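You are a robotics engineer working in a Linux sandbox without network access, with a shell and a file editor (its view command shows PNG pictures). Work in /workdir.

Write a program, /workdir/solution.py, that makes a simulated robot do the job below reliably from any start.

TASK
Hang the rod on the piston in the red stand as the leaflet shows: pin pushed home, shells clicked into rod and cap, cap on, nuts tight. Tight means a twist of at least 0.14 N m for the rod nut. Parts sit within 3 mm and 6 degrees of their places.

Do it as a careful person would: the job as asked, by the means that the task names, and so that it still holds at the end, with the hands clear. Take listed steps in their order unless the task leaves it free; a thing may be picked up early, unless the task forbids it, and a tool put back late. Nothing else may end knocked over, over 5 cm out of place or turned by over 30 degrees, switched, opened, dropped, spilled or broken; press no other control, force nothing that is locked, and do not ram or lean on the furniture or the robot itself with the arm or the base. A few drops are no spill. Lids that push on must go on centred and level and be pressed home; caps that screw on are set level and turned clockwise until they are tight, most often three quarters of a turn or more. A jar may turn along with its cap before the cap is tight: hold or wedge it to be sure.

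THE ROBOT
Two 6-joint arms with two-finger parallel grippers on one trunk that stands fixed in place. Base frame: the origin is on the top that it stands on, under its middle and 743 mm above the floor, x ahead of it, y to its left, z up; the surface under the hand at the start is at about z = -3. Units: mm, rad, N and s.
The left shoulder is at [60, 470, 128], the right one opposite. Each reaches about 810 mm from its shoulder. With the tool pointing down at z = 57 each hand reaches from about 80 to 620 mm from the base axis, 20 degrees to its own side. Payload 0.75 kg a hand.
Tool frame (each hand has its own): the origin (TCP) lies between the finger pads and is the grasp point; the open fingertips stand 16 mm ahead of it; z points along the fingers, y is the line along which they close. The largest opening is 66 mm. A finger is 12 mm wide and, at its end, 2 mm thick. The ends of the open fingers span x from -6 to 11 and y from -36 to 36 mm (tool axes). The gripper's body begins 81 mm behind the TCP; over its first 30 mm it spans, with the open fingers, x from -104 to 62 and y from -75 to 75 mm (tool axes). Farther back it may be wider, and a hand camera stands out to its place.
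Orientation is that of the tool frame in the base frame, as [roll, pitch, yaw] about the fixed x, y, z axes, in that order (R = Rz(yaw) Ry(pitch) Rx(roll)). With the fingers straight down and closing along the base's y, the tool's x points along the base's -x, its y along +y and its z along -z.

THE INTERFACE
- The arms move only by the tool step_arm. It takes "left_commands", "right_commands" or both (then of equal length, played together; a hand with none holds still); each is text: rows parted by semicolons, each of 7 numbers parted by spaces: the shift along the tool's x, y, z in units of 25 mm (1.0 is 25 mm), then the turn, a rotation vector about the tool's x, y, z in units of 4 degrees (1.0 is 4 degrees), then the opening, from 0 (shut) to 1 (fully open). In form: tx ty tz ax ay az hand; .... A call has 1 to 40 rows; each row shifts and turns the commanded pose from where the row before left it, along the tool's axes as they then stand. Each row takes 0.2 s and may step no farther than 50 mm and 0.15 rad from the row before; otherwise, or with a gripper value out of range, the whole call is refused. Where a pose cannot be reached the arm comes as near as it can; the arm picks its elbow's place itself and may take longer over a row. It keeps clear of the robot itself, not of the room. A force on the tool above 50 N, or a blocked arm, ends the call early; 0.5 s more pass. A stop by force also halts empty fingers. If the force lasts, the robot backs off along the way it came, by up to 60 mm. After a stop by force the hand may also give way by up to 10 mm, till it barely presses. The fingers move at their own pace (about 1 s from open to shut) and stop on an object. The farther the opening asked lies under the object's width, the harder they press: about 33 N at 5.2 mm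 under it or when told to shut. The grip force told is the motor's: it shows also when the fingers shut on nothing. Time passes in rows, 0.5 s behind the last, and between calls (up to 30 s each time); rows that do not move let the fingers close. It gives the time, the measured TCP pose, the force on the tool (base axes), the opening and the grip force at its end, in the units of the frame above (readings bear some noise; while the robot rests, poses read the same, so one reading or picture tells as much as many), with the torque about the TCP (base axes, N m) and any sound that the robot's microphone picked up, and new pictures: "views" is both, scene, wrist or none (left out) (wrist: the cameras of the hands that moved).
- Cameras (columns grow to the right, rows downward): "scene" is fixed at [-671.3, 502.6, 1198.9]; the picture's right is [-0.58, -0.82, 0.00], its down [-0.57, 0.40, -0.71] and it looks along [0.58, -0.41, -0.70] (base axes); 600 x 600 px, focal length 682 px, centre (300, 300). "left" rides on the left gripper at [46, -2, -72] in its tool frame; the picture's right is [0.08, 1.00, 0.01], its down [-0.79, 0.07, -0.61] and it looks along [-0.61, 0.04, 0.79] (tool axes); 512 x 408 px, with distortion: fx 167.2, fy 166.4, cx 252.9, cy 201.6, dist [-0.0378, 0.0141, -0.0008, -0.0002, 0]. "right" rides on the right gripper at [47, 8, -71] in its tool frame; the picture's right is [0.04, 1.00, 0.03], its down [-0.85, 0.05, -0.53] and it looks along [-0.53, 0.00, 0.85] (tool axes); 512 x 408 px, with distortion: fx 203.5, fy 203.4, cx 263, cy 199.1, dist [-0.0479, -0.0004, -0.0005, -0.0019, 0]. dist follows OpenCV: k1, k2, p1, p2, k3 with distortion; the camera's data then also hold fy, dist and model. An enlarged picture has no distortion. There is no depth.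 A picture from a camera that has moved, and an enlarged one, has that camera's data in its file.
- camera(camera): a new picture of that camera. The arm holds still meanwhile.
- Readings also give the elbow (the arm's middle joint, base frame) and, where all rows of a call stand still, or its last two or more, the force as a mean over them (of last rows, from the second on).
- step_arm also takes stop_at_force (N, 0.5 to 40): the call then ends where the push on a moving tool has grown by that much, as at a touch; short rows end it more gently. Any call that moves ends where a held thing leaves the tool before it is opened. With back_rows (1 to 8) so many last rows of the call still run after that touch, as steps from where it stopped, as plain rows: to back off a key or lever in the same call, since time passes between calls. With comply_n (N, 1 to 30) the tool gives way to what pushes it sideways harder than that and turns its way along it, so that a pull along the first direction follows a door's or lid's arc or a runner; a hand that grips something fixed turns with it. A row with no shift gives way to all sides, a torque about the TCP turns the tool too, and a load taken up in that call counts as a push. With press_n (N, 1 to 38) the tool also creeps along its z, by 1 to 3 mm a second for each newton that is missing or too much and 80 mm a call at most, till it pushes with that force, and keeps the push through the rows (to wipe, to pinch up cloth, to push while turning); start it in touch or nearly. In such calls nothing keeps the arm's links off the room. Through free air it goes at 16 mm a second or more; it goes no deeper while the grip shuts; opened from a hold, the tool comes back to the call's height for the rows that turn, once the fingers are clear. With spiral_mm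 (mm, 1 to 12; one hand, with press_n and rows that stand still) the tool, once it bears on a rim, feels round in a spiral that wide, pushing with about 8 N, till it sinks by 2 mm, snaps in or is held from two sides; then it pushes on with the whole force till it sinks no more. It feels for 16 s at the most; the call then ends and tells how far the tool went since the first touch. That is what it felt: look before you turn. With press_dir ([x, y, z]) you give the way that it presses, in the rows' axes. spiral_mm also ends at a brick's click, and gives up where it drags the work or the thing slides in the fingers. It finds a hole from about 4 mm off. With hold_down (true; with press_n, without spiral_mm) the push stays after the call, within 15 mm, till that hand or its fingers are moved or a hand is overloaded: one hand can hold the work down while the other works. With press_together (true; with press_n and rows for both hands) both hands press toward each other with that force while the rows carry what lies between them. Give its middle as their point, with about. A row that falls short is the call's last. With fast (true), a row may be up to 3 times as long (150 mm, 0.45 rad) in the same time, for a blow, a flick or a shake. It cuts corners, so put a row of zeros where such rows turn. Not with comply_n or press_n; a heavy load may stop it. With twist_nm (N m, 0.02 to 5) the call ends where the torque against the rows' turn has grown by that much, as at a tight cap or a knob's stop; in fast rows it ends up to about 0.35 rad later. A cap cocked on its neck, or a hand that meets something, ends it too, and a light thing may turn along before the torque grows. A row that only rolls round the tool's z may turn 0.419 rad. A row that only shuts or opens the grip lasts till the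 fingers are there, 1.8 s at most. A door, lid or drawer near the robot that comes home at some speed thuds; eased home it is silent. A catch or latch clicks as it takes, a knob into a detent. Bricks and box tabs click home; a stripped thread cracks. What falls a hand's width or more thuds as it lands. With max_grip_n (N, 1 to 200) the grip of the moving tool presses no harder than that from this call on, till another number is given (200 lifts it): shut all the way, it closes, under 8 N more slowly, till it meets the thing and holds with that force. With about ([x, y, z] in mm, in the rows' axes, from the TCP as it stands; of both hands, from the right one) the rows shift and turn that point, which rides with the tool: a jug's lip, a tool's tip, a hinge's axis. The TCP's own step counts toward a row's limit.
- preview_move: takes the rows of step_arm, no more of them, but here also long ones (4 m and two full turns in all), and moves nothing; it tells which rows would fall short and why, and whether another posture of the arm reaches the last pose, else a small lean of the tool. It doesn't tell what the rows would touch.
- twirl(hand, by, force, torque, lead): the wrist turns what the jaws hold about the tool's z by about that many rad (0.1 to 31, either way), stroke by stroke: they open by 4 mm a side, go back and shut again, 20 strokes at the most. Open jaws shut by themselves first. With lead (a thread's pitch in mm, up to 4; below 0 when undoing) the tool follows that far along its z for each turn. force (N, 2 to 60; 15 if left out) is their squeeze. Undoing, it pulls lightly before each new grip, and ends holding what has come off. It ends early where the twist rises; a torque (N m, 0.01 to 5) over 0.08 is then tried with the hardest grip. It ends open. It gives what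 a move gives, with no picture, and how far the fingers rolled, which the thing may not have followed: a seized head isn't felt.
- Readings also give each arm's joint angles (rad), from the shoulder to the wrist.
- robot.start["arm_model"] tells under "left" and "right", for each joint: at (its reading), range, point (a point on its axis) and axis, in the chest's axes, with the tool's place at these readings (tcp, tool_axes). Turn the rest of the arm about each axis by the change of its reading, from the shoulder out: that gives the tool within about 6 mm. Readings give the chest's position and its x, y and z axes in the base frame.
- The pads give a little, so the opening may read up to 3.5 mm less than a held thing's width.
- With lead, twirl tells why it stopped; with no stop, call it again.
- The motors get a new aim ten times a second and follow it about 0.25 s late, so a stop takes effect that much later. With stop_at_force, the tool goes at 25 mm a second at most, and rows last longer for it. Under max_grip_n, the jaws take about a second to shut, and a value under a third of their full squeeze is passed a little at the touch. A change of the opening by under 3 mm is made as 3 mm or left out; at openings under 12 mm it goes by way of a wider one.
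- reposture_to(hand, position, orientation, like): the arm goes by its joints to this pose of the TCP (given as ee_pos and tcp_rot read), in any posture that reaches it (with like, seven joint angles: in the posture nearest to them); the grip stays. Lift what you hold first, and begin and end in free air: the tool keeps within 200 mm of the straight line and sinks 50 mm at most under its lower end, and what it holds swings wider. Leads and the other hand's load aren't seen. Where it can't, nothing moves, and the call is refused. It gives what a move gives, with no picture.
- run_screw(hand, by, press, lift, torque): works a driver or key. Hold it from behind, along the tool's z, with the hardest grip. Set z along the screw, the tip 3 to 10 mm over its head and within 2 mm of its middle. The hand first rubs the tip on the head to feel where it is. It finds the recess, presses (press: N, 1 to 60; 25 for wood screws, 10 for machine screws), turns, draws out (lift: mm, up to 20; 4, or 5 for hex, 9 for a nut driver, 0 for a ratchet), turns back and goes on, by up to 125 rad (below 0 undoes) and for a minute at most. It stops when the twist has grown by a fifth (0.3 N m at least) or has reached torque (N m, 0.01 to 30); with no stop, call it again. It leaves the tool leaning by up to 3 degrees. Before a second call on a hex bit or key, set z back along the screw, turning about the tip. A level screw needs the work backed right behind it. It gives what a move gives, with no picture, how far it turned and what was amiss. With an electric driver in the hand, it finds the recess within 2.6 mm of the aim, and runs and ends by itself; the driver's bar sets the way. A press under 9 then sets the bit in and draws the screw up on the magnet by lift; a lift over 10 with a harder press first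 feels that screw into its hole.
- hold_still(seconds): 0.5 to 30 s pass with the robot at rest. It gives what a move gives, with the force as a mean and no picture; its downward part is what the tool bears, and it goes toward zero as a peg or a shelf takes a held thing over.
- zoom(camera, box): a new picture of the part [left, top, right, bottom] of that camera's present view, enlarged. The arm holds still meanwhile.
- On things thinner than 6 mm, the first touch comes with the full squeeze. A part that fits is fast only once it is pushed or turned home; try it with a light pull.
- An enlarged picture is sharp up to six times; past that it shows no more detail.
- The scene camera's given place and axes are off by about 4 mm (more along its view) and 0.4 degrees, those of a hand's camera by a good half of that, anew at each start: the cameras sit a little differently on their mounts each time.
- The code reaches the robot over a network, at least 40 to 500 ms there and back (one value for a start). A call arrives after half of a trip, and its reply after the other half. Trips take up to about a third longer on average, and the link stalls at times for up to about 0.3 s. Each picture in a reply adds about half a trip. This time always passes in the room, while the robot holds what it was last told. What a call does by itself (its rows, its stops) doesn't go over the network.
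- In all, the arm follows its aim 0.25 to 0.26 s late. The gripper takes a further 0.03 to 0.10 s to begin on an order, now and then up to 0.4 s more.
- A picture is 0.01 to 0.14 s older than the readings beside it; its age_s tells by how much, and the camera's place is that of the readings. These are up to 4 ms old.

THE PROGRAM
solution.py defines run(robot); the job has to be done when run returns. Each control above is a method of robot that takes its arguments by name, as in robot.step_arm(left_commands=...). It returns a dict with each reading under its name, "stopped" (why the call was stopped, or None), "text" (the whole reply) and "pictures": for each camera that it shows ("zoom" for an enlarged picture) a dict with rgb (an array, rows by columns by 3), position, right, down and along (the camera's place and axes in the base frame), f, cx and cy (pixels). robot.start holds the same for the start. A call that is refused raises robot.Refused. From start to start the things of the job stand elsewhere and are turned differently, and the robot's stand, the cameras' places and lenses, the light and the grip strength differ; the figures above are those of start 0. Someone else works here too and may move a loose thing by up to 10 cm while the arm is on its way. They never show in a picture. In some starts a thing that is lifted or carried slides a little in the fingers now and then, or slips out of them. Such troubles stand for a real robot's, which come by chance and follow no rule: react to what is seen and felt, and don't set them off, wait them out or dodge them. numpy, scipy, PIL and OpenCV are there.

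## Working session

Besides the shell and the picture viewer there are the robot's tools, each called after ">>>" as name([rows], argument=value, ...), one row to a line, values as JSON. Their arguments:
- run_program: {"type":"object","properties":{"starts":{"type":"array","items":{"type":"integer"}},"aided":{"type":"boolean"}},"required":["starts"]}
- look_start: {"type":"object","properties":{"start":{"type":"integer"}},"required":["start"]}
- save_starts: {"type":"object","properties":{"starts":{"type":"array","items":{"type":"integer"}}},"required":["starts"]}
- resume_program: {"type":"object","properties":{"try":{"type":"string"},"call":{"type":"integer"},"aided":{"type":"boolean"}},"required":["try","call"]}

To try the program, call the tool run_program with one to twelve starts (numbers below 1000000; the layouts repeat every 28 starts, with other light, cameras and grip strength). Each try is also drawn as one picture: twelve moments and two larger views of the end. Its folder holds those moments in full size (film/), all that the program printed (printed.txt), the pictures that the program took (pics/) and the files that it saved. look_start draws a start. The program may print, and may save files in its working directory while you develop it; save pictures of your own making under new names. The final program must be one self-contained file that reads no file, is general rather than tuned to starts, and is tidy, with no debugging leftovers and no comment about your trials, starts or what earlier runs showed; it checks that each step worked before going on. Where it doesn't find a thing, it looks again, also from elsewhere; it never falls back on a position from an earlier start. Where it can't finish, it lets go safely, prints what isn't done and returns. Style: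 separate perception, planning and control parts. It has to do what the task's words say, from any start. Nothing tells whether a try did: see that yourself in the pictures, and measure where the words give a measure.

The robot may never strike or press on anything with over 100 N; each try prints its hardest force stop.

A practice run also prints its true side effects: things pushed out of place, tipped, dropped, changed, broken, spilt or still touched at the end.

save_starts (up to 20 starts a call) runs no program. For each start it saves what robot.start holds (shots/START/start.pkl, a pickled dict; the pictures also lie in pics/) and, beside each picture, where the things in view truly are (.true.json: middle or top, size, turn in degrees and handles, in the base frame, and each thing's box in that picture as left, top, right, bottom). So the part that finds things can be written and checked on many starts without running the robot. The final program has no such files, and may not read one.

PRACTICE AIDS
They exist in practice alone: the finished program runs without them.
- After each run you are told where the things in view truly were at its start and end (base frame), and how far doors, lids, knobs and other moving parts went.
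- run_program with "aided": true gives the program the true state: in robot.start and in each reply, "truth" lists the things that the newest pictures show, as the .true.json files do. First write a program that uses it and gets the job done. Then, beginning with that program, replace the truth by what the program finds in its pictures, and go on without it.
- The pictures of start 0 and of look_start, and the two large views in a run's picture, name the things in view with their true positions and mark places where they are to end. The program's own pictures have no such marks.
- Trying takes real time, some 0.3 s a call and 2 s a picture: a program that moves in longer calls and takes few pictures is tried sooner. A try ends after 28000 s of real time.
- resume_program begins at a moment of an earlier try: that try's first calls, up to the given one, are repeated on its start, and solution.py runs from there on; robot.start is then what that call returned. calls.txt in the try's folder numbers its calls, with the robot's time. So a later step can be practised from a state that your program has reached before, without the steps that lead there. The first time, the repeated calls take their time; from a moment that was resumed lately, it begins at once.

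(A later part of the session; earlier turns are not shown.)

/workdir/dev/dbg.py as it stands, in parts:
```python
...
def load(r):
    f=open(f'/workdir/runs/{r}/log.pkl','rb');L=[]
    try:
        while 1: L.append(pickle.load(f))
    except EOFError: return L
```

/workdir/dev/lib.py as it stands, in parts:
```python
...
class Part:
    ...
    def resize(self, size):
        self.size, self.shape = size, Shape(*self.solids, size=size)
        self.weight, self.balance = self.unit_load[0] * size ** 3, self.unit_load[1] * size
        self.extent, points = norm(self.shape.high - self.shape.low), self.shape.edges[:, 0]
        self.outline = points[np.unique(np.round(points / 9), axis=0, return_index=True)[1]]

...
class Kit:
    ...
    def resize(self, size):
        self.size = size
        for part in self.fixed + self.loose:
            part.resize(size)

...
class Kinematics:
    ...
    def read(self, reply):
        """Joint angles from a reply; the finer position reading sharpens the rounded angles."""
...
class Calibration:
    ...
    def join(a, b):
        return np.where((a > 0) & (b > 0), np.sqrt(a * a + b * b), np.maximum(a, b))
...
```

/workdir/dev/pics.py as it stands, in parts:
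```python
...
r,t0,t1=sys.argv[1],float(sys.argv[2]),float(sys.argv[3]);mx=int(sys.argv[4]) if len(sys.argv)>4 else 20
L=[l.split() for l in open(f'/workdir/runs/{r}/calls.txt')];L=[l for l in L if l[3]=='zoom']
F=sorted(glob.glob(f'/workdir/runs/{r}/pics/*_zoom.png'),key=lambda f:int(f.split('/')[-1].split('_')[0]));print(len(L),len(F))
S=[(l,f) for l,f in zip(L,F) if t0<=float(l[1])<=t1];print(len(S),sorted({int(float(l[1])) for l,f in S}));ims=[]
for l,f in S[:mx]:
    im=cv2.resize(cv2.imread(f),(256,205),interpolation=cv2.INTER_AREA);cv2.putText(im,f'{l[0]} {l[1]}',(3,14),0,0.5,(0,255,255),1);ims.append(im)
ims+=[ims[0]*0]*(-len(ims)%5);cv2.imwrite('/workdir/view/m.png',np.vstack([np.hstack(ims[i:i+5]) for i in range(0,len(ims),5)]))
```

View /workdir/view/m.png

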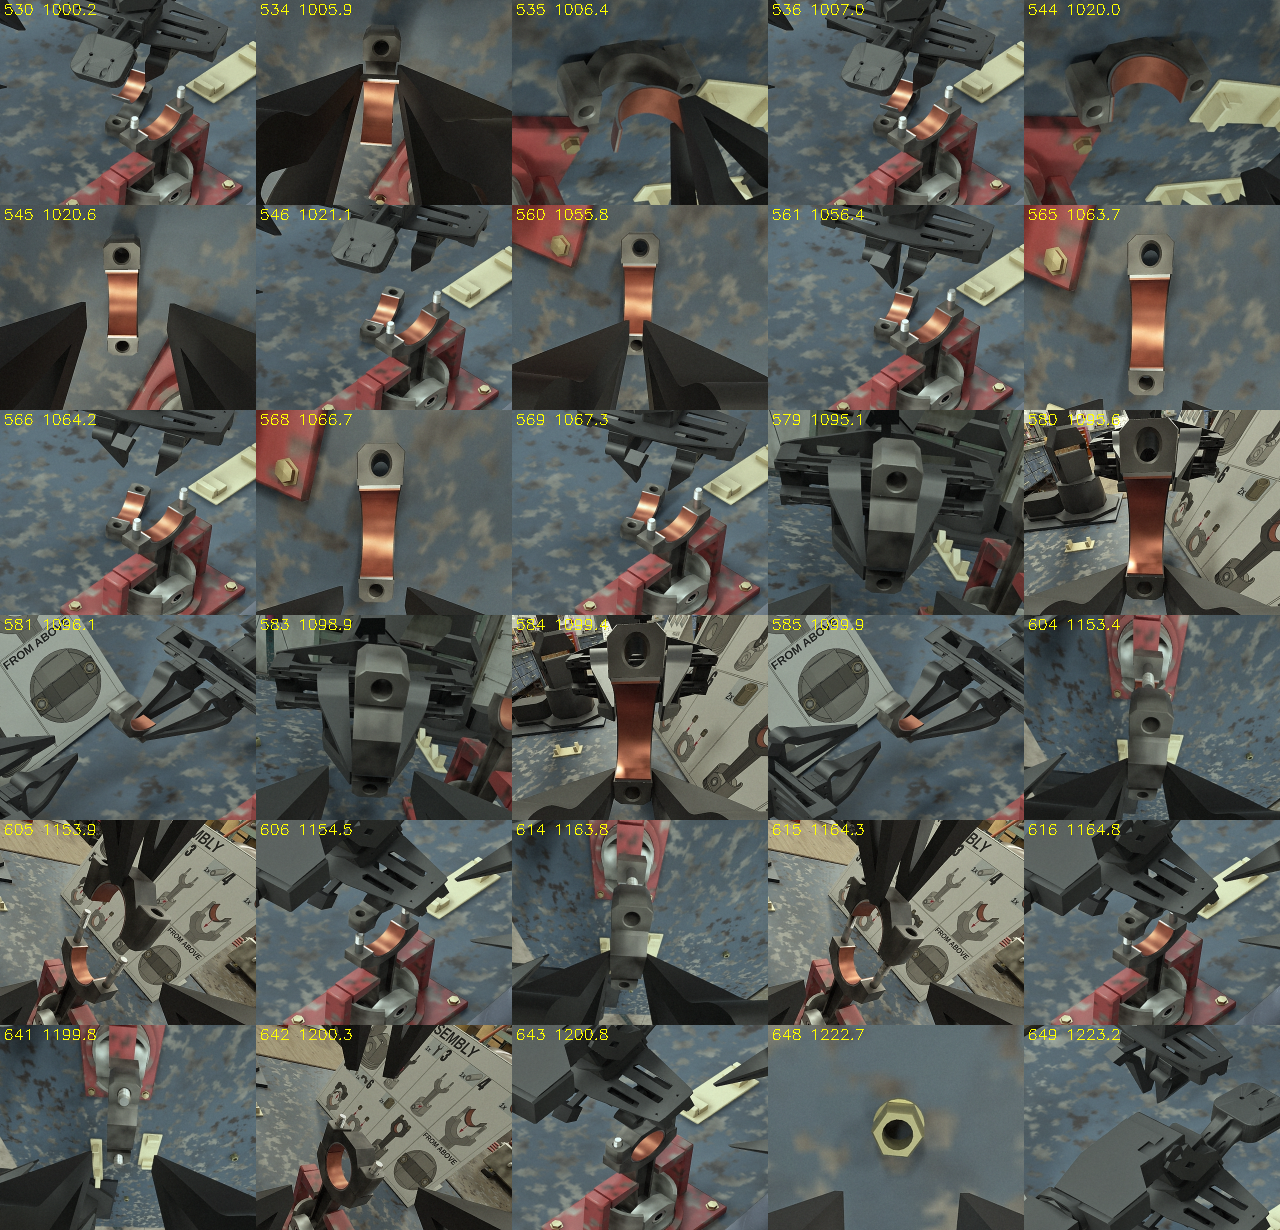

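```bash
cd /workdir; python3 - <<'P'
import glob,json,numpy as np
r='061_start273'
L=[l.split() for l in open(f'runs/{r}/calls.txt')];L=[l for l in L if l[3]=='zoom']
F=sorted(glob.glob(f'runs/{r}/pics/*_zoom.png'),key=lambda f:int(f.split('/')[-1].split('_')[0]))
print(open(F[0][:-4]+'.json').read()[:400])
last=None;o=[]
for l,f in zip(L,F):
    if float(l[1])<1310: continue
    j=json.load(open(f[:-4]+'.json'))
    p,a,rt,dn=(np.array(j[k]) for k in('position','along','right','down'))
    w,h=(j.get('width',600),j.get('height',600))
    d=a+rt*(w/2-j['cx'])/j['f']+dn*(h/2-j['cy'])/j['f']
    x=p+d*(-5-p[2])/d[2]
    if p[2]>1000:
        k=(int(x[0]//10*10),int(x[1]//10*10),int(j['f']>3000))
        if k!=last: o.append('%d:%s%s'%(float(l[1]),k[:2],'z' if k[2] else 'A'))
        last=k
print(' '.join(o))
P
```

```text
{"position": [-616.3, 724.6, 1598.0], "right": [-0.6456, -0.7637, 0.0], "down": [-0.6143, 0.5193, -0.5941], "along": [0.4537, -0.3835, -0.8044], "f": 2943.7, "cx": -251.8, "cy": 364.3, "age_s": 0.061}
1317:(120, -70)A 1373:(80, -90)z 1385:(200, -240)z 1386:(240, -230)z 1387:(90, -150)z 1401:(60, -10)A 1443:(90, -50)z 1455:(90, -90)z 1463:(100, -150)z 1473:(90, -100)z 1497:(270, -10)A 1539:(420, -80)z 1549:(200, -120)z 1558:(190, -100)z 1559:(190, -110)z 1571:(60, -230)A 1609:(210, -250)z 1610:(110, -370)z 1611:(200, -240)z 1613:(210, -300)z 1623:(270, -230)A 1654:(200, -140)z 1660:(230, -320)z 1668:(220, -320)z 1670:(190, -160)z 1679:(50, 210)A 1704:(120, 340)z 1705:(140, 240)z 1707:(70, 220)z 1713:(260, 210)A 1739:(160, 350)z 1741:(160, 340)z 1742:(130, 160)z 1744:(310, 280)z 1762:(480, 0)A 1809:(360, -50)z 1811:(350, 40)z 1812:(350, 20)z 1813:(610, -30)z 1840:(70, -450)A 1868:(210, -470)z 1877:(220, -550)z 1878:(110, -380)z 1885:(110, -330)z 1892:(480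, -230)z 1946:(280, -450)z 1976:(210, -470)z 1977:(340, -560)z 1988:(470, 210)A 2025:(580, 290)z 2041:(570, 340)z 2042:(350, 70)z 2075:(50, 430)A 2098:(210, 530)z 2108:(170, 530)z 2110:(170, 520)z 2124:(490, -450)z 2161:(640, -420)z 2162:(640, -450)z 2164:(640, -430)z 2165:(640, -480)z 2221:(630, -470)z 2245:(640, -360)z 2259:(640, -370)z 2260:(640, -440)z 2261:(660, -580)z 2273:(640, -480)z 2309:(630, -470)z 2328:(630, -370)z 2329:(640, -430)z 2331:(650, -490)z 2332:(640, -460)z 2333:(640, -480)z 2350:(650, -490)z 2364:(630, -480)z 2396:(640, -380)z 2398:(640, -360)z 2399:(640, -390)z 2401:(650, -480)z 2402:(650, -490)z 2415:(490, -450)z 2462:(480, -230)z 2508:(280, -450)z 2538:(210, -470)z 2551:(270, -230)A 2586:(140, -370)z 2595:(190, -160)z 2610:(200, -290)z 2611:(210, -310)z 2636:(480, 0)A 2669:(620, -140)z 2684:(600, -10)z 2697:(70, -450)A 2714:(210, -470)z 2716:(-40, -590)z 2796:(-20, -540)z 2801:(-40, -590)z 2802:(-30, -600)z 2805:(-40, -590)z 2824:(70, -450)A 2857:(-40, -590)z 2932:(-20, -540)z 2941:(-40, -590)z 2942:(-30, -600)z 2945:(-40, -580)z 2947:(-40, -590)z 3029:(-20, -540)z 3033:(-40, -590)z 3037:(-30, -600)z 3038:(-40, -590)z 3115:(-20, -540)z 3118:(-40, -590)z 3120:(80, -630)z 3121:(70, -620)z 3123:(70, -610)z 3125:(-40, -590)z 3181:(-20, -540)z 3192:(80, -610)z 3204:(-20, -610)z 3205:(-40, -590)z 3207:(-30, -600)z 3208:(-40, -590)z 3216:(70, -450)A 3245:(210, -470)z 3248:(140, -380)z 3250:(130, -350)z 3260:(120, -310)z 3277:(280, -450)z 3305:(210, -470)z 3307:(340, -330)z 3321:(60, -230)A 3355:(90, -100)z 3367:(190, -140)z 3368:(200, -240)z 3370:(180, -150)z 3388:(270, -230)A 3424:(210, -320)z 3425:(200, -100)z 3426:(220, -320)z 3442:(200, -310)z 3449:(490, -450)z 3496:(60, -10)A 3541:(190, -80)z 3551:(90, -80)z 3562:(90, -110)z 3572:(100, -150)z 3581:(480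, -230)z 3638:(270, -10)A 3674:(430, -70)z 3684:(190, -100)z 3694:(190, -130)z 3695:(380, -90)z 3713:(480, 0)A 3749:(600, 30)z 3759:(610, 0)z 3767:(610, 20)z 3786:(600, 50)z 3795:(50, 210)A 3832:(160, 350)z 3847:(60, 220)z 3849:(120, 250)z 3850:(90, 350)z 3859:(260, 210)A 3888:(340, 60)z 3889:(250, 70)z 3891:(350, 70)z 3892:(310, 280)z 3899:(470, 210)A 3935:(580, 290)z 3948:(570, 340)z 3949:(350, 70)z 3979:(50, 430)A 4005:(40, 560)z 4008:(140, 340)z 4009:(120, 340)z 4011:(150, 340)z
```

```bash
cd /workdir; cat > dev/pics2.py <<'P'
"""pics2.py RUN t0-t1 t0-t1 ...: montage of the zoom pictures in some time spans -> view/m.png"""
import sys,glob,cv2,numpy as np
r=sys.argv[1];sp=[tuple(map(float,a.split('-'))) for a in sys.argv[2:]]
L=[l.split() for l in open(f'/workdir/runs/{r}/calls.txt')];L=[l for l in L if l[3]=='zoom']
F=sorted(glob.glob(f'/workdir/runs/{r}/pics/*_zoom.png'),key=lambda f:int(f.split('/')[-1].split('_')[0]))
S=[(l,f) for l,f in zip(L,F) if any(a<=float(l[1])<=b for a,b in sp)];print(len(S));ims=[]
for l,f in S[:30]:
    im=cv2.resize(cv2.imread(f),(240,192),interpolation=cv2.INTER_AREA);cv2.putText(im,f'{l[0]} {l[1]}',(3,14),0,0.5,(0,255,255),1);ims.append(im)
ims+=[ims[0]*0]*(-len(ims)%5);cv2.imwrite('/workdir/view/m.png',np.vstack([np.hstack(ims[i:i+5]) for i in range(0,len(ims),5)]))
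P
python3 dev/pics2.py 061_start273 1838-1870 1974-1976.9 2714-2717 2795-2802; grep -n "ARM_BASE\|MAST_FOOT" src/*.py | head; python3 - <<'P'
import pickle,glob
import numpy as np
for f in sorted(glob.glob('/workdir/shots/*/start.pkl')):
    n=int(f.split('/')[-2])
    if n%28==273%28:
        s=pickle.load(open(f,'rb'));print(n,s['arm_model']['right'][0] if isinstance(s['arm_model']['right'],list) else str(s['arm_model']['right'])[:300])
P
```

```text
16
src/13_parts.py:112:ARM_BASE = Shape(box_solid((-200, -100, -20), (100, 100, 60)))
src/13_parts.py:115:MAST_FOOT = Shape(Prism(2, (0, 1), arc(55.3)), Prism(2, (1, 45), arc(50)), box_solid((-34, -34, 45), (34, 34, 64.5)),
src/32_cell.py:89:        bodies = [(p.shape, p.T) for p in self.things()] + [(MAST, self.foot @ MAST_POSE), (MAST_FOOT, self.foot)]
src/32_cell.py:207:            self.foot = Fit(MAST_FOOT, self.bench.views, self.foot, [doubt, doubt, doubt / 2, 0.001, 0.001, 0.005], 0.5).T
src/33_scout.py:12:        return ([(p.shape, p.T) for p in cell.things() if part not in (p, p.base)] + [(MAST_FOOT, cell.foot)]
src/33_scout.py:13:                + [(ARM_BASE, shift([*arm.kin.shoulder[:2], 0])) for arm in cell.arms if part not in self.kit.fixed])
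1001 {'at': [0.62553, -0.21869, 0.0, 1.47777, -0.00017, 1.90066, 0.62849], 'range': [[-3.05433, 3.05433], [-1.81514, 1.22173], [0.0, 0.0], [0.03491, 3.10669], [-3.05433, 3.05433], [-1.8326, 2.19911], [-3.05433, 3.05433]], 'point': [[60.0, -470.0, -48.0], [60.0, -470.0, 0.0], [60.0, -470.0, 0.0], [54.4, -
21 {'at': [0.27506, -0.15778, 0.0, 1.46887, -0.00192, 1.84987, 0.27471], 'range': [[-3.05433, 3.05433], [-1.81514, 1.22173], [0.0, 0.0], [0.03491, 3.10669], [-3.05433, 3.05433], [-1.8326, 2.19911], [-3.05433, 3.05433]], 'point': [[60.0, -470.0, -48.0], [60.0, -470.0, 0.0], [60.0, -470.0, 0.0], [71.2, -
```

View /workdir/view/m.png

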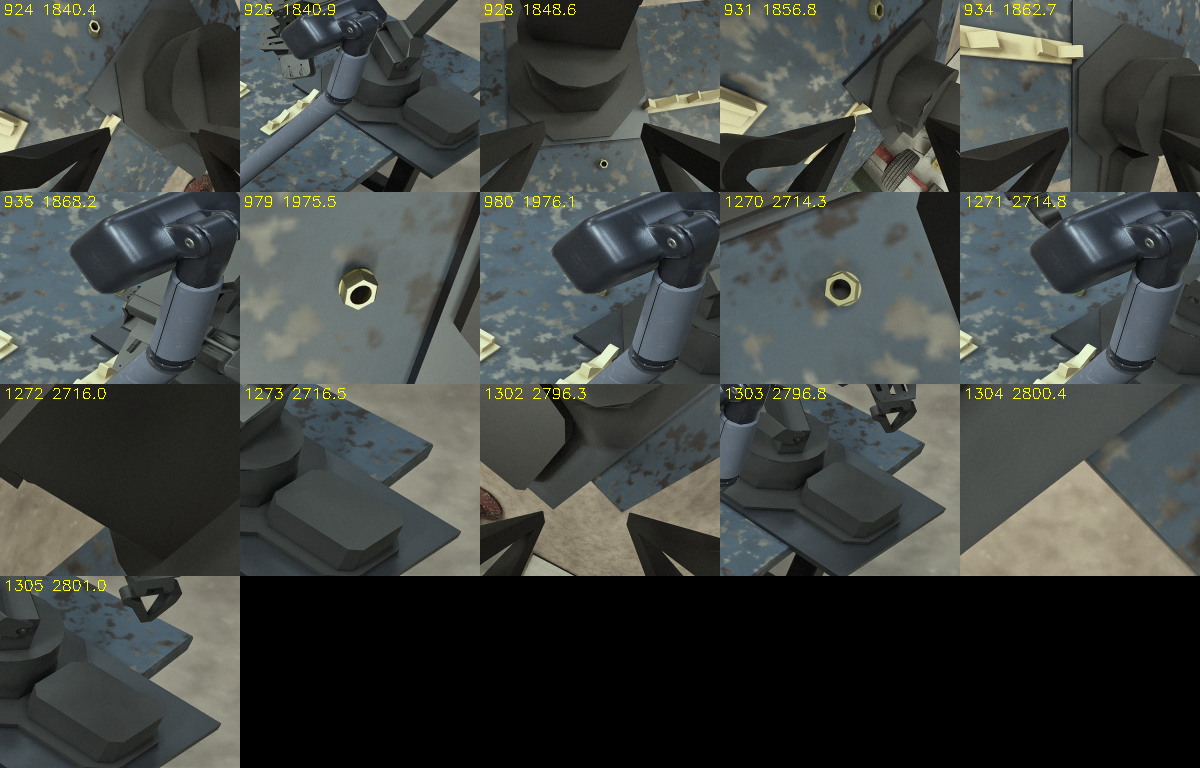

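```bash
cd /workdir; cat src/12_edges.py; sed -n 104,120p src/13_parts.py; sed -n 179,213p src/13_parts.py
```

```text
FAINT, CLEAR, SURE = 0.2, 0.26, 0.45  # scores of a fit that may be right, can be used, and leaves no doubt


class EdgeSearch:
    """Contours that a view shows near a body's edges, and how those edges move with the body's pose."""

    def __init__(self, fit, index):
        view, T = fit.views[index], fit.T
        points, tangents = fit.shape.seen(view, T)
        self.index, self.points, self.count = index, points, len(points)
        if not self.count:
            return
        arms = (points - fit.pivot) * fit.size
        world = apply(T, fit.pivot + arms)
        self.uv = view.project(world)
        lens = np.stack([view.project(world + 0.01 * axis) - self.uv for axis in T[:3, :3].T], axis=2) / 0.01
        along = np.einsum('nij,nj->ni', lens, tangents)
        self.normals = unit(along) @ np.array([[0, 1], [-1, 0]])
        across = np.einsum('ni,nij->nj', self.normals, lens)
        self.J = np.column_stack([across, np.cross(arms, across), np.sum(arms * across, axis=1)])
        self.pixel = np.median(view.pixel_size(world))
        self.length = np.minimum(norm(along) * self.pixel, 1)
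        reach = 2.5 * norm(self.J @ fit.doubt).mean() + (0.4 + 2.5 * fit.slack) / self.pixel
        self.find_contours(view, int(np.clip(reach, 3, 70)) + 2)

    def find_contours(self, view, reach):
        """Keeps the four best contours across each edge point: their offsets in pixels and their strengths."""
        steps = np.arange(-reach, reach + 1)
        grid = (self.uv[:, None] + steps[:, None] * self.normals[:, None]).astype(np.float32)
        field = cv2.remap(view.contours(), grid, None, cv2.INTER_LINEAR)
        u, v = self.normals.T[..., None]
        profile = np.sqrt(np.maximum(field[..., 0] * (u * u - v * v) + field[..., 1] * 2 * u * v, 0))
        a, b, c = profile[:, :-2], profile[:, 1:-1], profile[:, 2:]
        peaks = np.where((b > a) & (b >= c), b, 0)
        best = np.argsort(-peaks * np.exp(-(steps[1:-1] / reach) ** 2), axis=1)[:, :4]
        offsets = steps[1:-1] + np.clip((c - a) / np.maximum(4 * b - 2 * a - 2 * c, 1e-6), -0.5, 0.5)
        self.offsets, peaks = np.take_along_axis(offsets, best, 1), np.take_along_axis(peaks, best, 1)
        self.strengths = peaks ** 2 / (peaks ** 2 + 1) * (0.6 + 0.4 * peaks / (peaks + 4))

    def support(self, moves, width):
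        """How well each contour suits edges moved by so many pixels."""
        return self.strengths * np.exp(-0.5 * ((self.offsets - moves[..., None]) / width) ** 2)

    def rate(self, moves, width):
        """Summed support for many sets of moves."""
        table = self.support(np.arange(-80, 81)[:, None], max(width / self.pixel, 1)).max(-1) * self.length
        rows = np.clip(moves + 80.5, 0, 160).astype(int)
        return table[rows, np.arange(self.count)].sum(1)


class Fit:
    """The pose at which a body's edges lie on the contours of some views.

    The spread gives the doubt in the first guess: three shifts and three turns, along the body's
    axes and about a pivot, and its size. Each view may itself be off by slack mm; the views come
    back set right. The score is the share of the edges that were found.
    """

    def __init__(self, shape, views, T, spread, slack=0.3, pivot=None):
        self.shape, self.views, self.slack = shape, list(views), slack
        self.pivot = shape.middle if pivot is None else np.asarray(pivot, float)
        self.spread = np.r_[spread, 1e-5][:7]
        self.x, self.doubt, self.slides = np.zeros(7), np.diag(self.spread), np.zeros((len(views), 2))
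        self.T, self.size, self.score, self.count = T, 1., 0., 0
        for stage in (self.explore, self.explore, self.register, self.refine, self.refine):
            searches = [EdgeSearch(self, index) for index in range(len(views))]
            self.searches = [s for s in searches if s.count >= 8]
            if not self.searches:
                return
            self.x = self.x + stage()
            self.T = T @ shift(self.pivot) @ twist(self.x) @ shift(-self.pivot)
            self.size = 1 + self.x[6]

    def explore(self):
        """Random search that closes in on the best supported pose."""
        random = np.random.default_rng(0)
        mean, root, length = np.zeros(7), self.doubt, sum(s.length.sum() for s in self.searches)
        for _ in range(4):
            trials = mean + random.standard_normal((300, 7)) @ root.T
            width = max(0.3 * np.mean([norm(s.J @ root).mean() * s.pixel for s in self.searches]), self.slack)
            merit = sum(s.rate(trials @ s.J.T, width) for s in self.searches) / length
            best = trials[np.argsort(0.004 * norm((self.x + trials) / self.spread) ** 2 - merit)[:20]]
            mean = np.average(best, axis=0, weights=1 / np.arange(1, 21))
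            root = np.linalg.cholesky(np.cov(best.T) * 0.8 + root @ root.T * 0.06)
        self.doubt = np.linalg.cholesky(root @ root.T + self.doubt @ self.doubt.T * 0.04)
        return mean

    def register(self):
        """Slides each view on its own to where it suits the body best."""
        grid = np.mgrid[-2.5:2.6:0.25, -2.5:2.6:0.25].reshape(2, -1).T
        for s in self.searches:
            slides = grid * self.slack / s.pixel
            merit = s.rate(slides @ s.normals.T, 0.3) / s.length.sum() - 0.006 * norm(grid) ** 2
            self.slide(s.index, slides[np.argmax(merit)])
        return np.zeros(7)

    def slide(self, index, pixels):
        self.views[index] = self.views[index].slid(pixels)
        self.slides[index] += pixels

    def seen_by(self, index):
        """The body's pose if one of the views was right all along."""
        view = self.views[index]
        return shift(view.T[:3, :2] @ view.offset * view.pixel_size(apply(self.T, self.pivot))) @ self.T

    def refine(self):
        """Least squares on the nearest contours."""
        so_far = np.concatenate([self.x] + [self.slides[s.index] for s in self.searches])
        n = len(so_far)
        prior = 1 / np.r_[self.spread, np.repeat([self.slack / s.pixel for s in self.searches], 2)] ** 2
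        step = np.zeros(n)
        for width in (2.5, 2.5, 1.8, 1.3, 1, 1):
            H, g, found = np.diag(prior), -prior * so_far, 0
            for i, s in enumerate(self.searches):
                J = np.pad(s.J, ((0, 0), (0, n - 7)))
                J[:, 7 + 2 * i:9 + 2 * i] = s.normals
                noise = np.hypot(0.6, 0.12 / s.pixel)
                support = s.support(J @ step, width * noise)
                offsets = s.offsets[np.arange(s.count), support.argmax(1)]
                s.found = support.max(1) * s.length
                weighted = J.T * s.found * min(1, 60 / s.count) / noise ** 2
                H, g, found = H + weighted @ J, g + weighted @ offsets, found + s.found.sum()
            step = np.linalg.solve(H, g)
        for s, pixels in zip(self.searches, step[7:].reshape(-1, 2)):
            self.slide(s.index, pixels)
        self.count = sum(s.length.sum() for s in self.searches)
        self.score = found / self.count
        self.doubt = np.linalg.cholesky(np.linalg.inv(H)[:7, :7])
        return step[:7]
TIP = np.array([3.45, 0, 15.35])
FINGERS = {side: Shape(finger_solid(side, margin=0.8),
                       Hull([(x, side * y, z) for x, z in ((-19, -28), (19, -28), (29, -44), (29, -75), (-28, -75),
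                                                           (-28, -50)) for y in (4.5, 27)])) for side in (-1, 1)}
PALM = Shape(box_solid((-20, -77, -102), (20, 77, -73)), box_solid((-116, -23, -140), (13, 23, -94)),
             box_solid((-35, -35, -220), (35, 35, -133)))
HAND_CAMERA = Shape(box_solid((-10, -10, -20), (10, 30, -1)))
LINK = Shape(box_solid((-35, -35, -72), (35, 35, 330)))
ARM_BASE = Shape(box_solid((-200, -100, -20), (100, 100, 60)))
MAST = Shape(Prism(2, (0, 500), arc(18)))
MAST_POSE = frame([-156, 0, 470], EY, [0, 0, 100])
MAST_FOOT = Shape(Prism(2, (0, 1), arc(55.3)), Prism(2, (1, 45), arc(50)), box_solid((-34, -34, 45), (34, 34, 64.5)),
                  Prism(2, (64.5, 85), arc(32)), box_solid((-22, -22, 91), (22, 22, 101.5)))


class Part:
    """A thing on the bench and where it was last known to be."""
def merit(part, fit):
    """How far a fit can be believed. Many things have the edges of a shell, so its lining has to be copper, too."""
    if part.name != 'shell':
        return fit.score
    lining, copper = part.size * np.array([(x, *point) for x in (-6, 0, 6) for point in arc(20.3, -165, -15)]), []
    for view in fit.views:
        points = apply(fit.T, lining[~part.shape.blocks(lining, apply(inv(fit.T), view.T[:3, 3]))])
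        pixels = view.project(points[~view.hidden(points, part.shape)]).round().astype(int)
        copper += [view.rgb[row, column, 0] > 1.5 * view.rgb[row, column, 2] for column, row in pixels[view.holds(pixels)]]
    return fit.score * (0.72 if len(copper) < 8 else 0.85 if np.mean(copper) > 0.2 else 0.4)


def buried(shape, T, bodies, share=0.03):
    """Whether more than a share of a body at pose T reaches into other bodies, which are given as (shape, pose)."""
    points, inside = apply(T, shape.edges[::3, 0]), 0
    for other, place in bodies:
        local = apply(inv(place), points)
        local = local[np.all((other.low < local) & (local < other.high), axis=1)]
        inside += len(local) and other.holds(local).sum()
    return inside > share * len(points)


def measure(part, views, T, spread, slack, pivot=None):
    """Fits a part near pose T, or farther off if that suits it clearly better. A part that does not show is lost."""
    fit = Fit(part.shape, views, T, spread, slack, pivot)
    for factor in (2, 4):
        if fit.score < SURE:
            wider = Fit(part.shape, views, T, factor * np.array(spread), slack, pivot)
            wider = Fit(part.shape, views, wider.T, spread, slack, pivot)
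            fit = wider if wider.score > fit.score + 0.03 else fit
    if merit(part, fit) < CLEAR:
        part.lost = True
        raise Failed(f'the {part.name} is not where it should be')
    return fit
```

```bash
cd /workdir; sed -n 1,35p src/32_cell.py; sed -n 46,208p src/32_cell.py; sed -n 226,265p src/32_cell.py
```

```text
class Cell:
    """The robot and what it knows of its workplace: it looks, and it moves clear of things."""

    # Poses from which the hands' cameras survey the bench: bearing toward the other arm, distance from
    # the shoulder, and the tool's lean outward, lean to the side and roll.
    SURVEY = ((15, 270, 0, 0, 0), (45, 330, 0, -15, 0), (72, 400, 8, 0, 0), (55, 400, 12, 20, 90),
              (35, 400, 18, -20, -90), (60, 330, 25, 0, 130), (65, 220, -8, 10, -45), (80, 190, -10, 0, 20))
    SAFE_HEIGHT = 335
    # The room behind, beyond and beside the surveyed bench, where anything may stand.
    UNKNOWN = np.array([block(shift(middle), (-1000, -1000, 0), (1000, 1000, 280))
                        for middle in (-1100 * EX, 1610 * EX, -1640 * EY, 1640 * EY)])

    def __init__(self, robot):
        self.link = Link(robot)
        self.arms = [Arm(self.link, hand) for hand in HANDS]
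        self.scene = View(robot.start['pictures']['scene'])
        self.bench, self.kit = Bench(), Kit()
        self.foot = np.eye(4)  # the pose of the mast's foot

    def other(self, arm):
        return self.arms[arm is self.arms[0]]

    def holder(self, part):
        return next((arm for arm in self.arms if arm.held is part), None)

    @contextlib.contextmanager
    def supposing(self, part, T):
        """Takes a part to lie at pose T, and the hands to be empty, while a plan is made."""
        before = part.T, part.base, [arm.held for arm in self.arms]
        part.T, part.base, (self.arms[0].held, self.arms[1].held) = T, None, (None, None)
        try:
            yield
        finally:
            part.T, part.base, (self.arms[0].held, self.arms[1].held) = before

    def blocks(self, apart):
        """Blocks for the robot's body and for all things, apart from some and from what sits on those."""
        things = [p for p in self.things() if p not in apart and not (p.base and p.base in apart)]
        return robot_blocks(self.foot, [arm.kin.shoulder for arm in self.arms]) + sum(map(part_blocks, things), [])

    def room(self, places, part):
        """How far the bench is free round the spots under some places, for a part to lie there."""
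        free = cv2.distanceTransform(grow(grow(self.bench.bare, 12), -12).astype(np.uint8), cv2.DIST_L2, 5)
        column, row = (places[:, :2] - self.bench.CORNER).astype(int).T
        balls = np.array([(x, y, self.bench.z + 10, 0) for x, y, _ in places])
        return np.minimum(free[row, column], block_distances(np.array(self.blocks([part])), balls).min(1))

    def space(self, arm, touching=None, alone=False, without=None):
        """The arm's surroundings; alone takes the other arm to be at home.

        Given things that they are touching, the fingers may come up to these and to the bench.
        """
        other = self.other(arm)
        top = [block(np.eye(4), (-900, -1500, -100), (1500, 1500, self.bench.z))]
        hard = self.blocks([arm.held, without, *(touching or [])]) + (top if touching is None else [])
        balls = Space(other, [], [], None).gripping(other.width).body(other.home if alone else other.q)
        load = apply(arm.hold, arm.held.outline) if arm.held else ()
        return Space(arm, hard, sum(map(part_blocks, touching or []), top), np.vstack(balls)).gripping(arm.width, load)

    def travel(self, arm, q, room=70):
        """Takes an arm to some joint readings.

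        The other arm goes home first if it is empty and leaves no way or less room than this; with None, it stays.
        """
        other, space, route = self.other(arm), self.space(arm), None
        if norm(q - arm.q) < 0.01:
            return
        if room and not other.held and norm(other.q - other.home) > 0.1:
            if ball_clearance(np.vstack(space.body(q)), space.balls) > room:
                with contextlib.suppress(Failed):
                    route = space.route(arm.q, q)
            if route is None:
                self.travel(other, other.home, None)
        arm.trail, arm.goal = [], q
        arm.traverse(eased(route or self.space(arm).route(arm.q, q)))

    def blockers(self, looker, *posture):
        """The bodies that may stand in a camera's way, as (shape, pose); posture is the looker's joints and width."""
        bodies = [(p.shape, p.T) for p in self.things()] + [(MAST, self.foot @ MAST_POSE), (MAST_FOOT, self.foot)]
        for arm in self.arms:
            q, width = posture if posture and arm is looker else (arm.q, arm.width)
            T, points = arm.cal.chain(q)
            bodies += [(FINGERS[side], T @ shift(side * width / 2 * EY)) for side in (-1, 1)]
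            bodies += [(LINK, frame(points[i + 1] - points[i], rot(2, q[0])[:, 1], points[i])) for i in (1, 2)]
            if arm is not looker:
                bodies += [(PALM, T), (HAND_CAMERA, arm.camera())]
        return bodies

    def aimed(self, arm, T=None):
        """The whole view of a hand's camera, or of the scene camera, without a new picture."""
        view = copy.copy(arm.lens if arm else self.scene)
        view.T = T if T is not None else arm.camera() if arm else self.scene.T
        return view

    def picture(self, arm, points=None):
        """A new view from a hand's camera, or from the scene camera, enlarged round some points."""
        camera, whole = arm.hand if arm else 'scene', self.aimed(arm)
        if points is None:
            view = View(self.link.call('camera', camera=camera)['pictures'][camera], whole.T)
        else:
            view = View(self.link.call('zoom', camera=camera, box=whole.box(points))['pictures']['zoom'], whole.T)
        view.blockers = self.blockers(arm)
        return view

    def sees(self, arm, point):
        """Whether a point lies near enough in front of a hand's camera."""
        view = self.aimed(arm)
        return view.holds(view.project(point)) and norm(view.T[:3, 3] - point) < 420

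    def pictures(self, points, first=None):
        """Enlarged views of some points from all cameras that face them, beginning with one hand's."""
        middle = points.mean(0)
        arms = [arm for arm in sorted(self.arms, key=lambda arm: arm is not first) if arm is first or self.sees(arm, middle)]
        return [self.picture(arm, points + 8 * unit(points - middle)) for arm in (*arms, None)]

    def take_bearings(self, arm):
        """Improves an arm's calibration by what its camera sees of the bench."""
        view = self.picture(arm)
        information = self.bench.locate(view, 12)
        if information is not None:
            arm.cal.learn(arm.cal.camera_misfit(arm.q, view.T, information))

    def rise(self, arm):
        """Lifts a hand straight up to where nothing on the bench can be in its way."""
        if arm.q[2] < arm.kin.low[2]:
            arm.bend_elbow()
        T = arm.pose()
        for lean in np.arange(0, 60, 10) * DEG:
            heading = rot(2, arm.q[0])
            up = pose(heading @ rot(1, -lean) @ heading.T @ T[:3, :3], [*T[:2, 3], max(T[2, 3], self.SAFE_HEIGHT)])
            q = arm.cal.reading(up)
            if q is not None:
                return arm.follow(eased([arm.q, q]))
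        raise Failed(f'the {arm.hand} arm cannot rise')

    def find_fingertips(self, arm):
        """Learns how the camera sits on the hand from where it sees the fingers."""
        sights = []
        for width in (25, 45, MAX_WIDTH):
            arm.set_fingers(width)
            view = self.picture(arm, apply(arm.pose(), corners((-15, -width / 2 - 14, 0), (15, width / 2 + 14, 20))))
            view.T, view.blockers = arm.cal.seat(), []
            sights.append((Shape(*[finger_solid(side, arm.width) for side in (-1, 1)]), [view]))
        tip = TIP
        for doubt in (2.5, 0.7):
            fits = [Fit(*sight, shift(tip - TIP), [doubt] * 3 + [0.004] * 3, 0.05, TIP) for sight in sights]
            tip = np.median([apply(fit.T, TIP) for fit in fits], axis=0)
        if np.median([fit.score for fit in fits]) > 0.2:
            arm.cal.learn(arm.cal.fingertip_misfit(apply(inv(arm.cal.seat()), tip)))

    def survey_poses(self, arm):
        inward = -np.sign(arm.kin.shoulder[1])
        for bearing, distance, lean, side, roll in self.SURVEY:
            heading = rot(2, inward * bearing * DEG)
            R = heading @ rot(1, np.pi - lean * DEG) @ rot(0, inward * side * DEG) @ rot(2, inward * roll * DEG)
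            q = arm.kin.ik(pose(R, [*(arm.kin.shoulder + distance * heading[:, 0])[:2], self.SAFE_HEIGHT + 10]))
            if arm.kin.within_limits(q):
                yield q

    def survey(self, arm):
        """Shows the bench to a hand's camera from several poses. Returns (joints, view, information) for each."""
        sightings = []
        for i, q in enumerate(self.survey_poses(arm)):
            arm.follow(eased([arm.q, q]))
            if i == 1:
                self.find_fingertips(arm)
            view = self.picture(arm)
            information = self.bench.locate(view, 110)
            if information is not None and np.all(np.less(gap(view.T, view.told), (100, 0.25))):
                sightings.append((arm.q, view, information))
                self.bench.views.append(view)
        arm.follow(eased([arm.q, arm.home]))
        if len(sightings) < 3:
            raise Failed(f'the {arm.hand} camera does not find itself on the bench')
        return sightings

    def calibrate(self):
        """Maps the bench and learns the arms' errors on it."""
        for arm in self.arms:
            self.rise(arm)
            arm.follow(eased([arm.q, arm.home + [0.5 * np.sign(arm.kin.shoulder[1]), 0, 0, 0, 0, 0]]))
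        self.bench = Bench()
        for x, y in itertools.product((90, 370), (-370, -70, 230)):
            self.bench.views.append(self.picture(None, corners((x - 140, y - 150, 0), (x + 140, y + 150, 0))))
        tiles = len(self.bench.views)
        self.bench.redraw()
        sightings = {arm.cal: self.survey(arm) for arm in self.arms}
        for _ in range(2):
            self.bench.adjust(tiles)
        tie_bench_to_arms(self.bench, sightings)
        self.bench.redraw()
        self.scene.T = self.bench.views[0].T
        self.find_mast()

    def find_mast(self):
        for doubt in (6, 2):
            self.foot = Fit(MAST_FOOT, self.bench.views, self.foot, [doubt, doubt, doubt / 2, 0.001, 0.001, 0.005], 0.5).T

    def face(self, arm, parts, point, distance=150, elevation=0.6, avoid=()):
        """Brings a hand's camera to where it sees some parts well, and tells whether it could.

        Given poses to avoid, it keeps out of the way of the other hand, which is about to take those.
        """
        other, space = self.other(arm), self.space(arm).gripping(MAX_WIDTH)
        for q in (other.cal.reading(T, np.sign(other.q[4])) for T in avoid):
            space.balls = space.balls if q is None else np.vstack([space.balls, *self.space(other).body(q)])
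        options = []
        for cost, q in itertools.islice(self.viewpoints(arm, point, distance, elevation, space), 12):
            view = self.aimed(arm, arm.cal.tool(q) @ arm.cal.seat())
            view.blockers = self.blockers(arm, q, MAX_WIDTH)
            for part in parts:
                seen = apply(part.T, part.shape.seen(view, part.T, 2000)[0])
                cost -= 3 / len(parts) * np.log(1 + np.sum(norm(seen - point) < distance / 3))
            options.append((cost, q))
        for _, q in sorted(options, key=lambda option: option[0])[:3]:
            with contextlib.suppress(Failed):
                self.travel(arm, q, None)
                arm.set_fingers(MAX_WIDTH)
                self.take_bearings(arm)
                return True
        return False

    def look_at(self, parts, point):
        """Has the nearer free hand face a point of some parts, and tells whether one could."""
        arms = sorted(self.arms, key=lambda arm: norm(arm.pose()[:3, 3] - point))
        return any(self.face(arm, parts, point) for arm in arms if not arm.held)

    def expose(self, part, point):
        """Has a hand face a point of a part, unless the cameras see enough of that part already."""
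        shown = 0
        for arm in (None, *[arm for arm in self.arms if self.sees(arm, point)]):
            view = self.aimed(arm)
            view.blockers = self.blockers(arm)
            shown += len(part.shape.seen(view, part.T)[0])
        if shown <= 70:
            self.look_at([part], point)
```

```bash
cd /workdir; cat src/34_handling.py; cat dev/e11.py
```

```text
class Handler:
    """Picks parts up, passes them from hand to hand and lets them go."""

    def __init__(self, cell):
        self.cell, self.planner, self.scout = cell, Planner(cell), Scout(cell)

    def sight(self, arm, part, spread):
        """Measures a part's pose as this hand sees it."""
        return measure(part, self.cell.pictures(part.corners(), arm), part.T, spread, 0.6).seen_by(0)

    def close_on(self, arm, part, T, grasp):
        """Shuts the fingers on a part at pose T. Returns the pose into which they have pushed it."""
        tool = T @ grasp.T
        arm.slide(backed(tool, 4), 4)
        arm.settle(backed(tool, 3), tolerance=0.7)
        if part.name == 'nut':
            arm.settle(tool, tolerance=0.4)
        else:
            arm.push(tool, tool[:3, 2], 2.)
        arm.set_fingers(0)
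        part.lost = not arm.feels(grasp) and arm.width < grasp.width
        require(arm.feels(grasp), f'the fingers did not close well on the {part.name}')
        off = untwist(shift(-TIP) @ inv(arm.pose()) @ tool @ shift(TIP)) * [1, 0, 1, 0, 1, 0]
        arm.grasp = grasp
        return arm.pose() @ shift(TIP) @ twist(off) @ shift(-TIP) @ inv(grasp.T)

    def approach(self, part, move):
        """Brings the open fingers close to a part, looking at it on the way."""
        arm = move.arm
        self.cell.travel(arm, move.q)
        arm.set_fingers(move.grasp.width + 2 * move.grasp.spare)
        self.cell.take_bearings(arm)
        part.found(self.sight(arm, part, lying_spread(part.T, 3, 6 / part.extent)))
        arm.slide(backed(part.T @ move.grasp.T, 32))
        part.found(self.sight(arm, part, lying_spread(part.T, 1, 2 / part.extent)))

    def pick(self, part, move):
        arm = move.arm
        self.approach(part, move)
        part.origins.append(part.T)
        arm.carry(part, self.close_on(arm, part, part.T, move.grasp))
        arm.slide(raised(arm.pose(), Planner.STANDOFF - 10), 6)

    def convey(self, move):
        """Carries a part to where a move begins, as long as the fingers feel it as they should."""
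        arm = move.arm
        if arm.feels(move.grasp):
            self.cell.travel(arm, move.q)
        require(arm.feels(move.grasp), f'the {arm.held.name} has shifted in the fingers')

    def hand_over(self, part, give, receive):
        giver, taker = give.arm, receive.arm
        self.convey(give)
        taker.set_fingers(receive.grasp.width + 2 * receive.grasp.spare)
        self.cell.travel(taker, receive.q)
        for arm in (giver, taker):
            self.cell.take_bearings(arm)
        T = self.sight(taker, part, np.repeat([3, 0.06], 3))
        giver.carry(part, T)
        taker.slide(backed(T @ receive.grasp.T, 25))
        T = self.sight(taker, part, np.repeat([1, 0.02], 3))
        taker.carry(part, self.close_on(taker, part, T, receive.grasp))
        self.let_go(giver, Planner.STANDOFF)

    def reach_for(self, poses, way, width, touching):
        """Takes a hand to where it can press in one of some (cost, tool pose). Returns the arm and its way's ends."""
        plan = self.planner.poke(poses, way, width, touching)
        require(plan, f'no hand can get at the {touching[0].name}')
        _, arm, _, path, q = plan[0]
        arm.set_fingers(width)
        self.cell.travel(arm, q)
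        self.cell.take_bearings(arm)
        return (arm, *path)

    def let_go(self, arm, distance=35):
        """Opens the fingers a little and draws them back."""
        self.cell.things()
        arm.carry(None)
        arm.relax()
        if arm.opening == 0:
            arm.set_fingers(arm.width + 2 * (arm.grasp.spare if arm.grasp else SPARE))
        arm.slide(backed(arm.pose(), distance), 6)

    def acquire(self, part, plan):
        """Carries out a plan up to where its last move begins. Returns that move."""
        if not self.cell.holder(part):
            self.pick(part, plan[0])
        if len(plan) > 2:
            self.hand_over(part, *plan[1:3])
        self.convey(plan[-1])
        self.cell.take_bearings(plan[-1].arm)
        return plan[-1]

    def relocate(self, part, plan):
        """Lays a part down somewhere else."""
        move = self.acquire(part, plan)
        arm, T = move.arm, move.path[-1]
        arm.hover(raised(T, 10), part.shape.middle, EZ)
        arm.feed(raised(T, -2), part.shape.middle, -EZ, 2)
        self.let_go(arm, Planner.STANDOFF)

    def draw_out(self, nut, move):
        """Hooks the shut fingers into a nut and draws it over the bench."""
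        arm, (start, end) = move.arm, move.path
        hook, way = inv(nut.T) @ start, end @ inv(start)
        arm.set_fingers(0)
        self.cell.travel(arm, move.q)
        self.cell.take_bearings(arm)
        nut.found(self.sight(arm, nut, lying_spread(nut.T, 2, 0.2)))
        arm.slide(raised(nut.T @ hook, 6), 4)
        arm.settle(raised(nut.T @ hook, 5), tolerance=0.7)
        arm.push(raised(nut.T @ hook, -3), -EZ, 2)
        nut.found(way @ nut.T)
        arm.bear(arm.line(way @ arm.pose(), 2.5), 3, TIP)
        arm.relax()
        arm.slide(raised(arm.pose(), 35))
        nut.found(self.sight(arm, nut, lying_spread(nut.T, 3, 0.3)))

    def arrange(self, part, cost_onward):
        """Lays a part down anew for as long as that makes it easier to go on."""
        for _ in range(4):
            cost = cost_onward()
            if cost < Planner.FAIR:
                return
            cost_anew, plan = self.planner.detour(part, cost_onward)
            if cost_anew + 2 >= cost:
                return
            self.relocate(part, plan)

    def fetch(self, part, goal):
        """Brings a part to where its way in begins. Returns the move that puts it in."""
        if part.name == 'nut' and not self.cell.holder(part) and part.T[2, 2] > 0.95:
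            for move in self.planner.drag(part):
                self.draw_out(part, move)
        plan = self.planner.delivery(part, goal)
        if total(plan) > Planner.FAIR:
            self.arrange(part, lambda: total(self.planner.delivery(part, goal)))
            plan = self.planner.delivery(part, goal)
        part.lost = not plan and not self.cell.holder(part)
        require(plan, f'no hand can bring the {part.name} to its place')
        return self.acquire(part, plan)

    def put_away(self, arm):
        """Lays down what a hand holds: on its usual side if the grasp is still good, or else just as it hangs."""
        part = arm.held
        plan = self.planner.detour(part, lambda: 0)[1] if arm.feels(arm.grasp) else []
        if plan:
            return self.relocate(part, plan)
        sunk = max(part.corners()[:, 2].max() - apply(arm.pose(), TIP)[2], 0)
        arm.carry(part, raised(part.T, -sunk))
        with contextlib.suppress(Failed):
            for _ in range(3):
                arm.slide(raised(arm.pose(), sunk / 3 + 5), 5)
        plan = self.planner.landing(arm)
        require(plan, f'there is no place to lay the {part.name} down')
        self.cell.travel(arm, plan[0].q)
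        arm.push(plan[0].path[0], -EZ, 10)
        self.let_go(arm, Planner.STANDOFF)
        part.lost = True

    def get_clear(self, arm):
        """After trouble: notes whether a hand still holds its part, and draws it back from what it was at."""
        arm.relax()
        if arm.held:
            self.cell.things()
            arm.held.lost = arm.width < 0.3 * min(arm.grasp.width, 10)
            if arm.held.lost:
                arm.carry(None)
        while arm.held and arm.trail:
            arm.slide(arm.trail.pop(), 5)
        if not arm.held and self.cell.space(arm).clearance(arm.q) < 10:
            self.let_go(arm)
from dbg import *
def hooks():
    lib.print=lambda *a:None
    wrap_(Job,'align',lambda j,r,n,a,b,*x,**k:log('align',a.held.name,'in',b.name,tw(inv(b.T)@a.pose()@a.hold),'w',a.width))
    wrap_(Job,'inspect',lambda j,r,n,p,b,*x,**k:log('inspect',p.name,'in',b.name,tw(p.seat)))
    wrap_(Handler,'close_on',lambda h,r,n,a,p,T,g:log('grip',p.name,a.hand,'dw',float(a.width-g.width)))
    wrap_(Handler,'relocate',lambda h,r,n,p,plan:log('RELOCATED',p.name,p.middle()))
    wrap_(Scout,'make_sure',lambda h,r,n,p,*a:n and log('REFOUND',p.name,p.middle(),p.T[2,:3]))
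    wrap_(NutRunner,'look',lambda s,r,n,a,p:log('nutlook h',float(s.height(p)),'yaw',float(np.arctan2(p.seat[1,0],p.seat[0,0])/DEG%60),'rod',s.kit.rod.offset(s.kit.bore())[3:]*57.3))
    Q=[]
    wrap_(NutRunner,'turn',lambda s,r,n,a,p,*x,**k:Q.append('%d/%.1f'%(100*r,a.width) if len(p)==1 else '%d'%(100*r)))
    wrap_(NutRunner,'stroke',lambda s,r,n,*a:(log('stroke peak',float(r[0]),'angle',float(r[1]),*Q),Q.clear()))
    f=Job.recover
    def recover(j,*a,**k): sys.exc_info()[0] and err();rel();return f(j,*a,**k)
    Job.recover=recover
    for cls,name in ((Search,'candidates'),(Scout,'size_up'),(Cell,'calibrate')):
        def quiet(*a,_f=getattr(cls,name),**k):
            S['quiet']+=1
            try: return _f(*a,**k)
            finally: S['quiet']-=1
        setattr(cls,name,quiet)
def run(robot):
    robot=begin(robot);hooks();done=0
    if robot.start['t']>0:
        o,name=resume(robot);done=int(name);j=Job.__new__(Job);j.cell=o.cell;j.facing=o.facing;j.kit=o.kit;j.hands=Handler(j.cell);j.planner,j.scout,j.runner=j.hands.planner,j.hands.scout,NutRunner(j.hands)
    else: j=Job(robot);S['cell']=j.cell
    try:
        if robot.start['t']==0: j.attempt(j.cell.calibrate);j.cell.truth=S.get('all');save(j,'0')
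        for i,(name,f) in list(enumerate(j.steps()[1:],1))[done:globals().get('LAST')]:
            j.attempt(f);j.cell.bench.views=[];rel();log('DONE',name);save(j,str(i))
    except Failed: j.recover(True);log('GAVE UP')
    except Exception: err();log('CRASH')
    try: j.withdraw();log('END')
    except Exception: err();log('CRASH')
```

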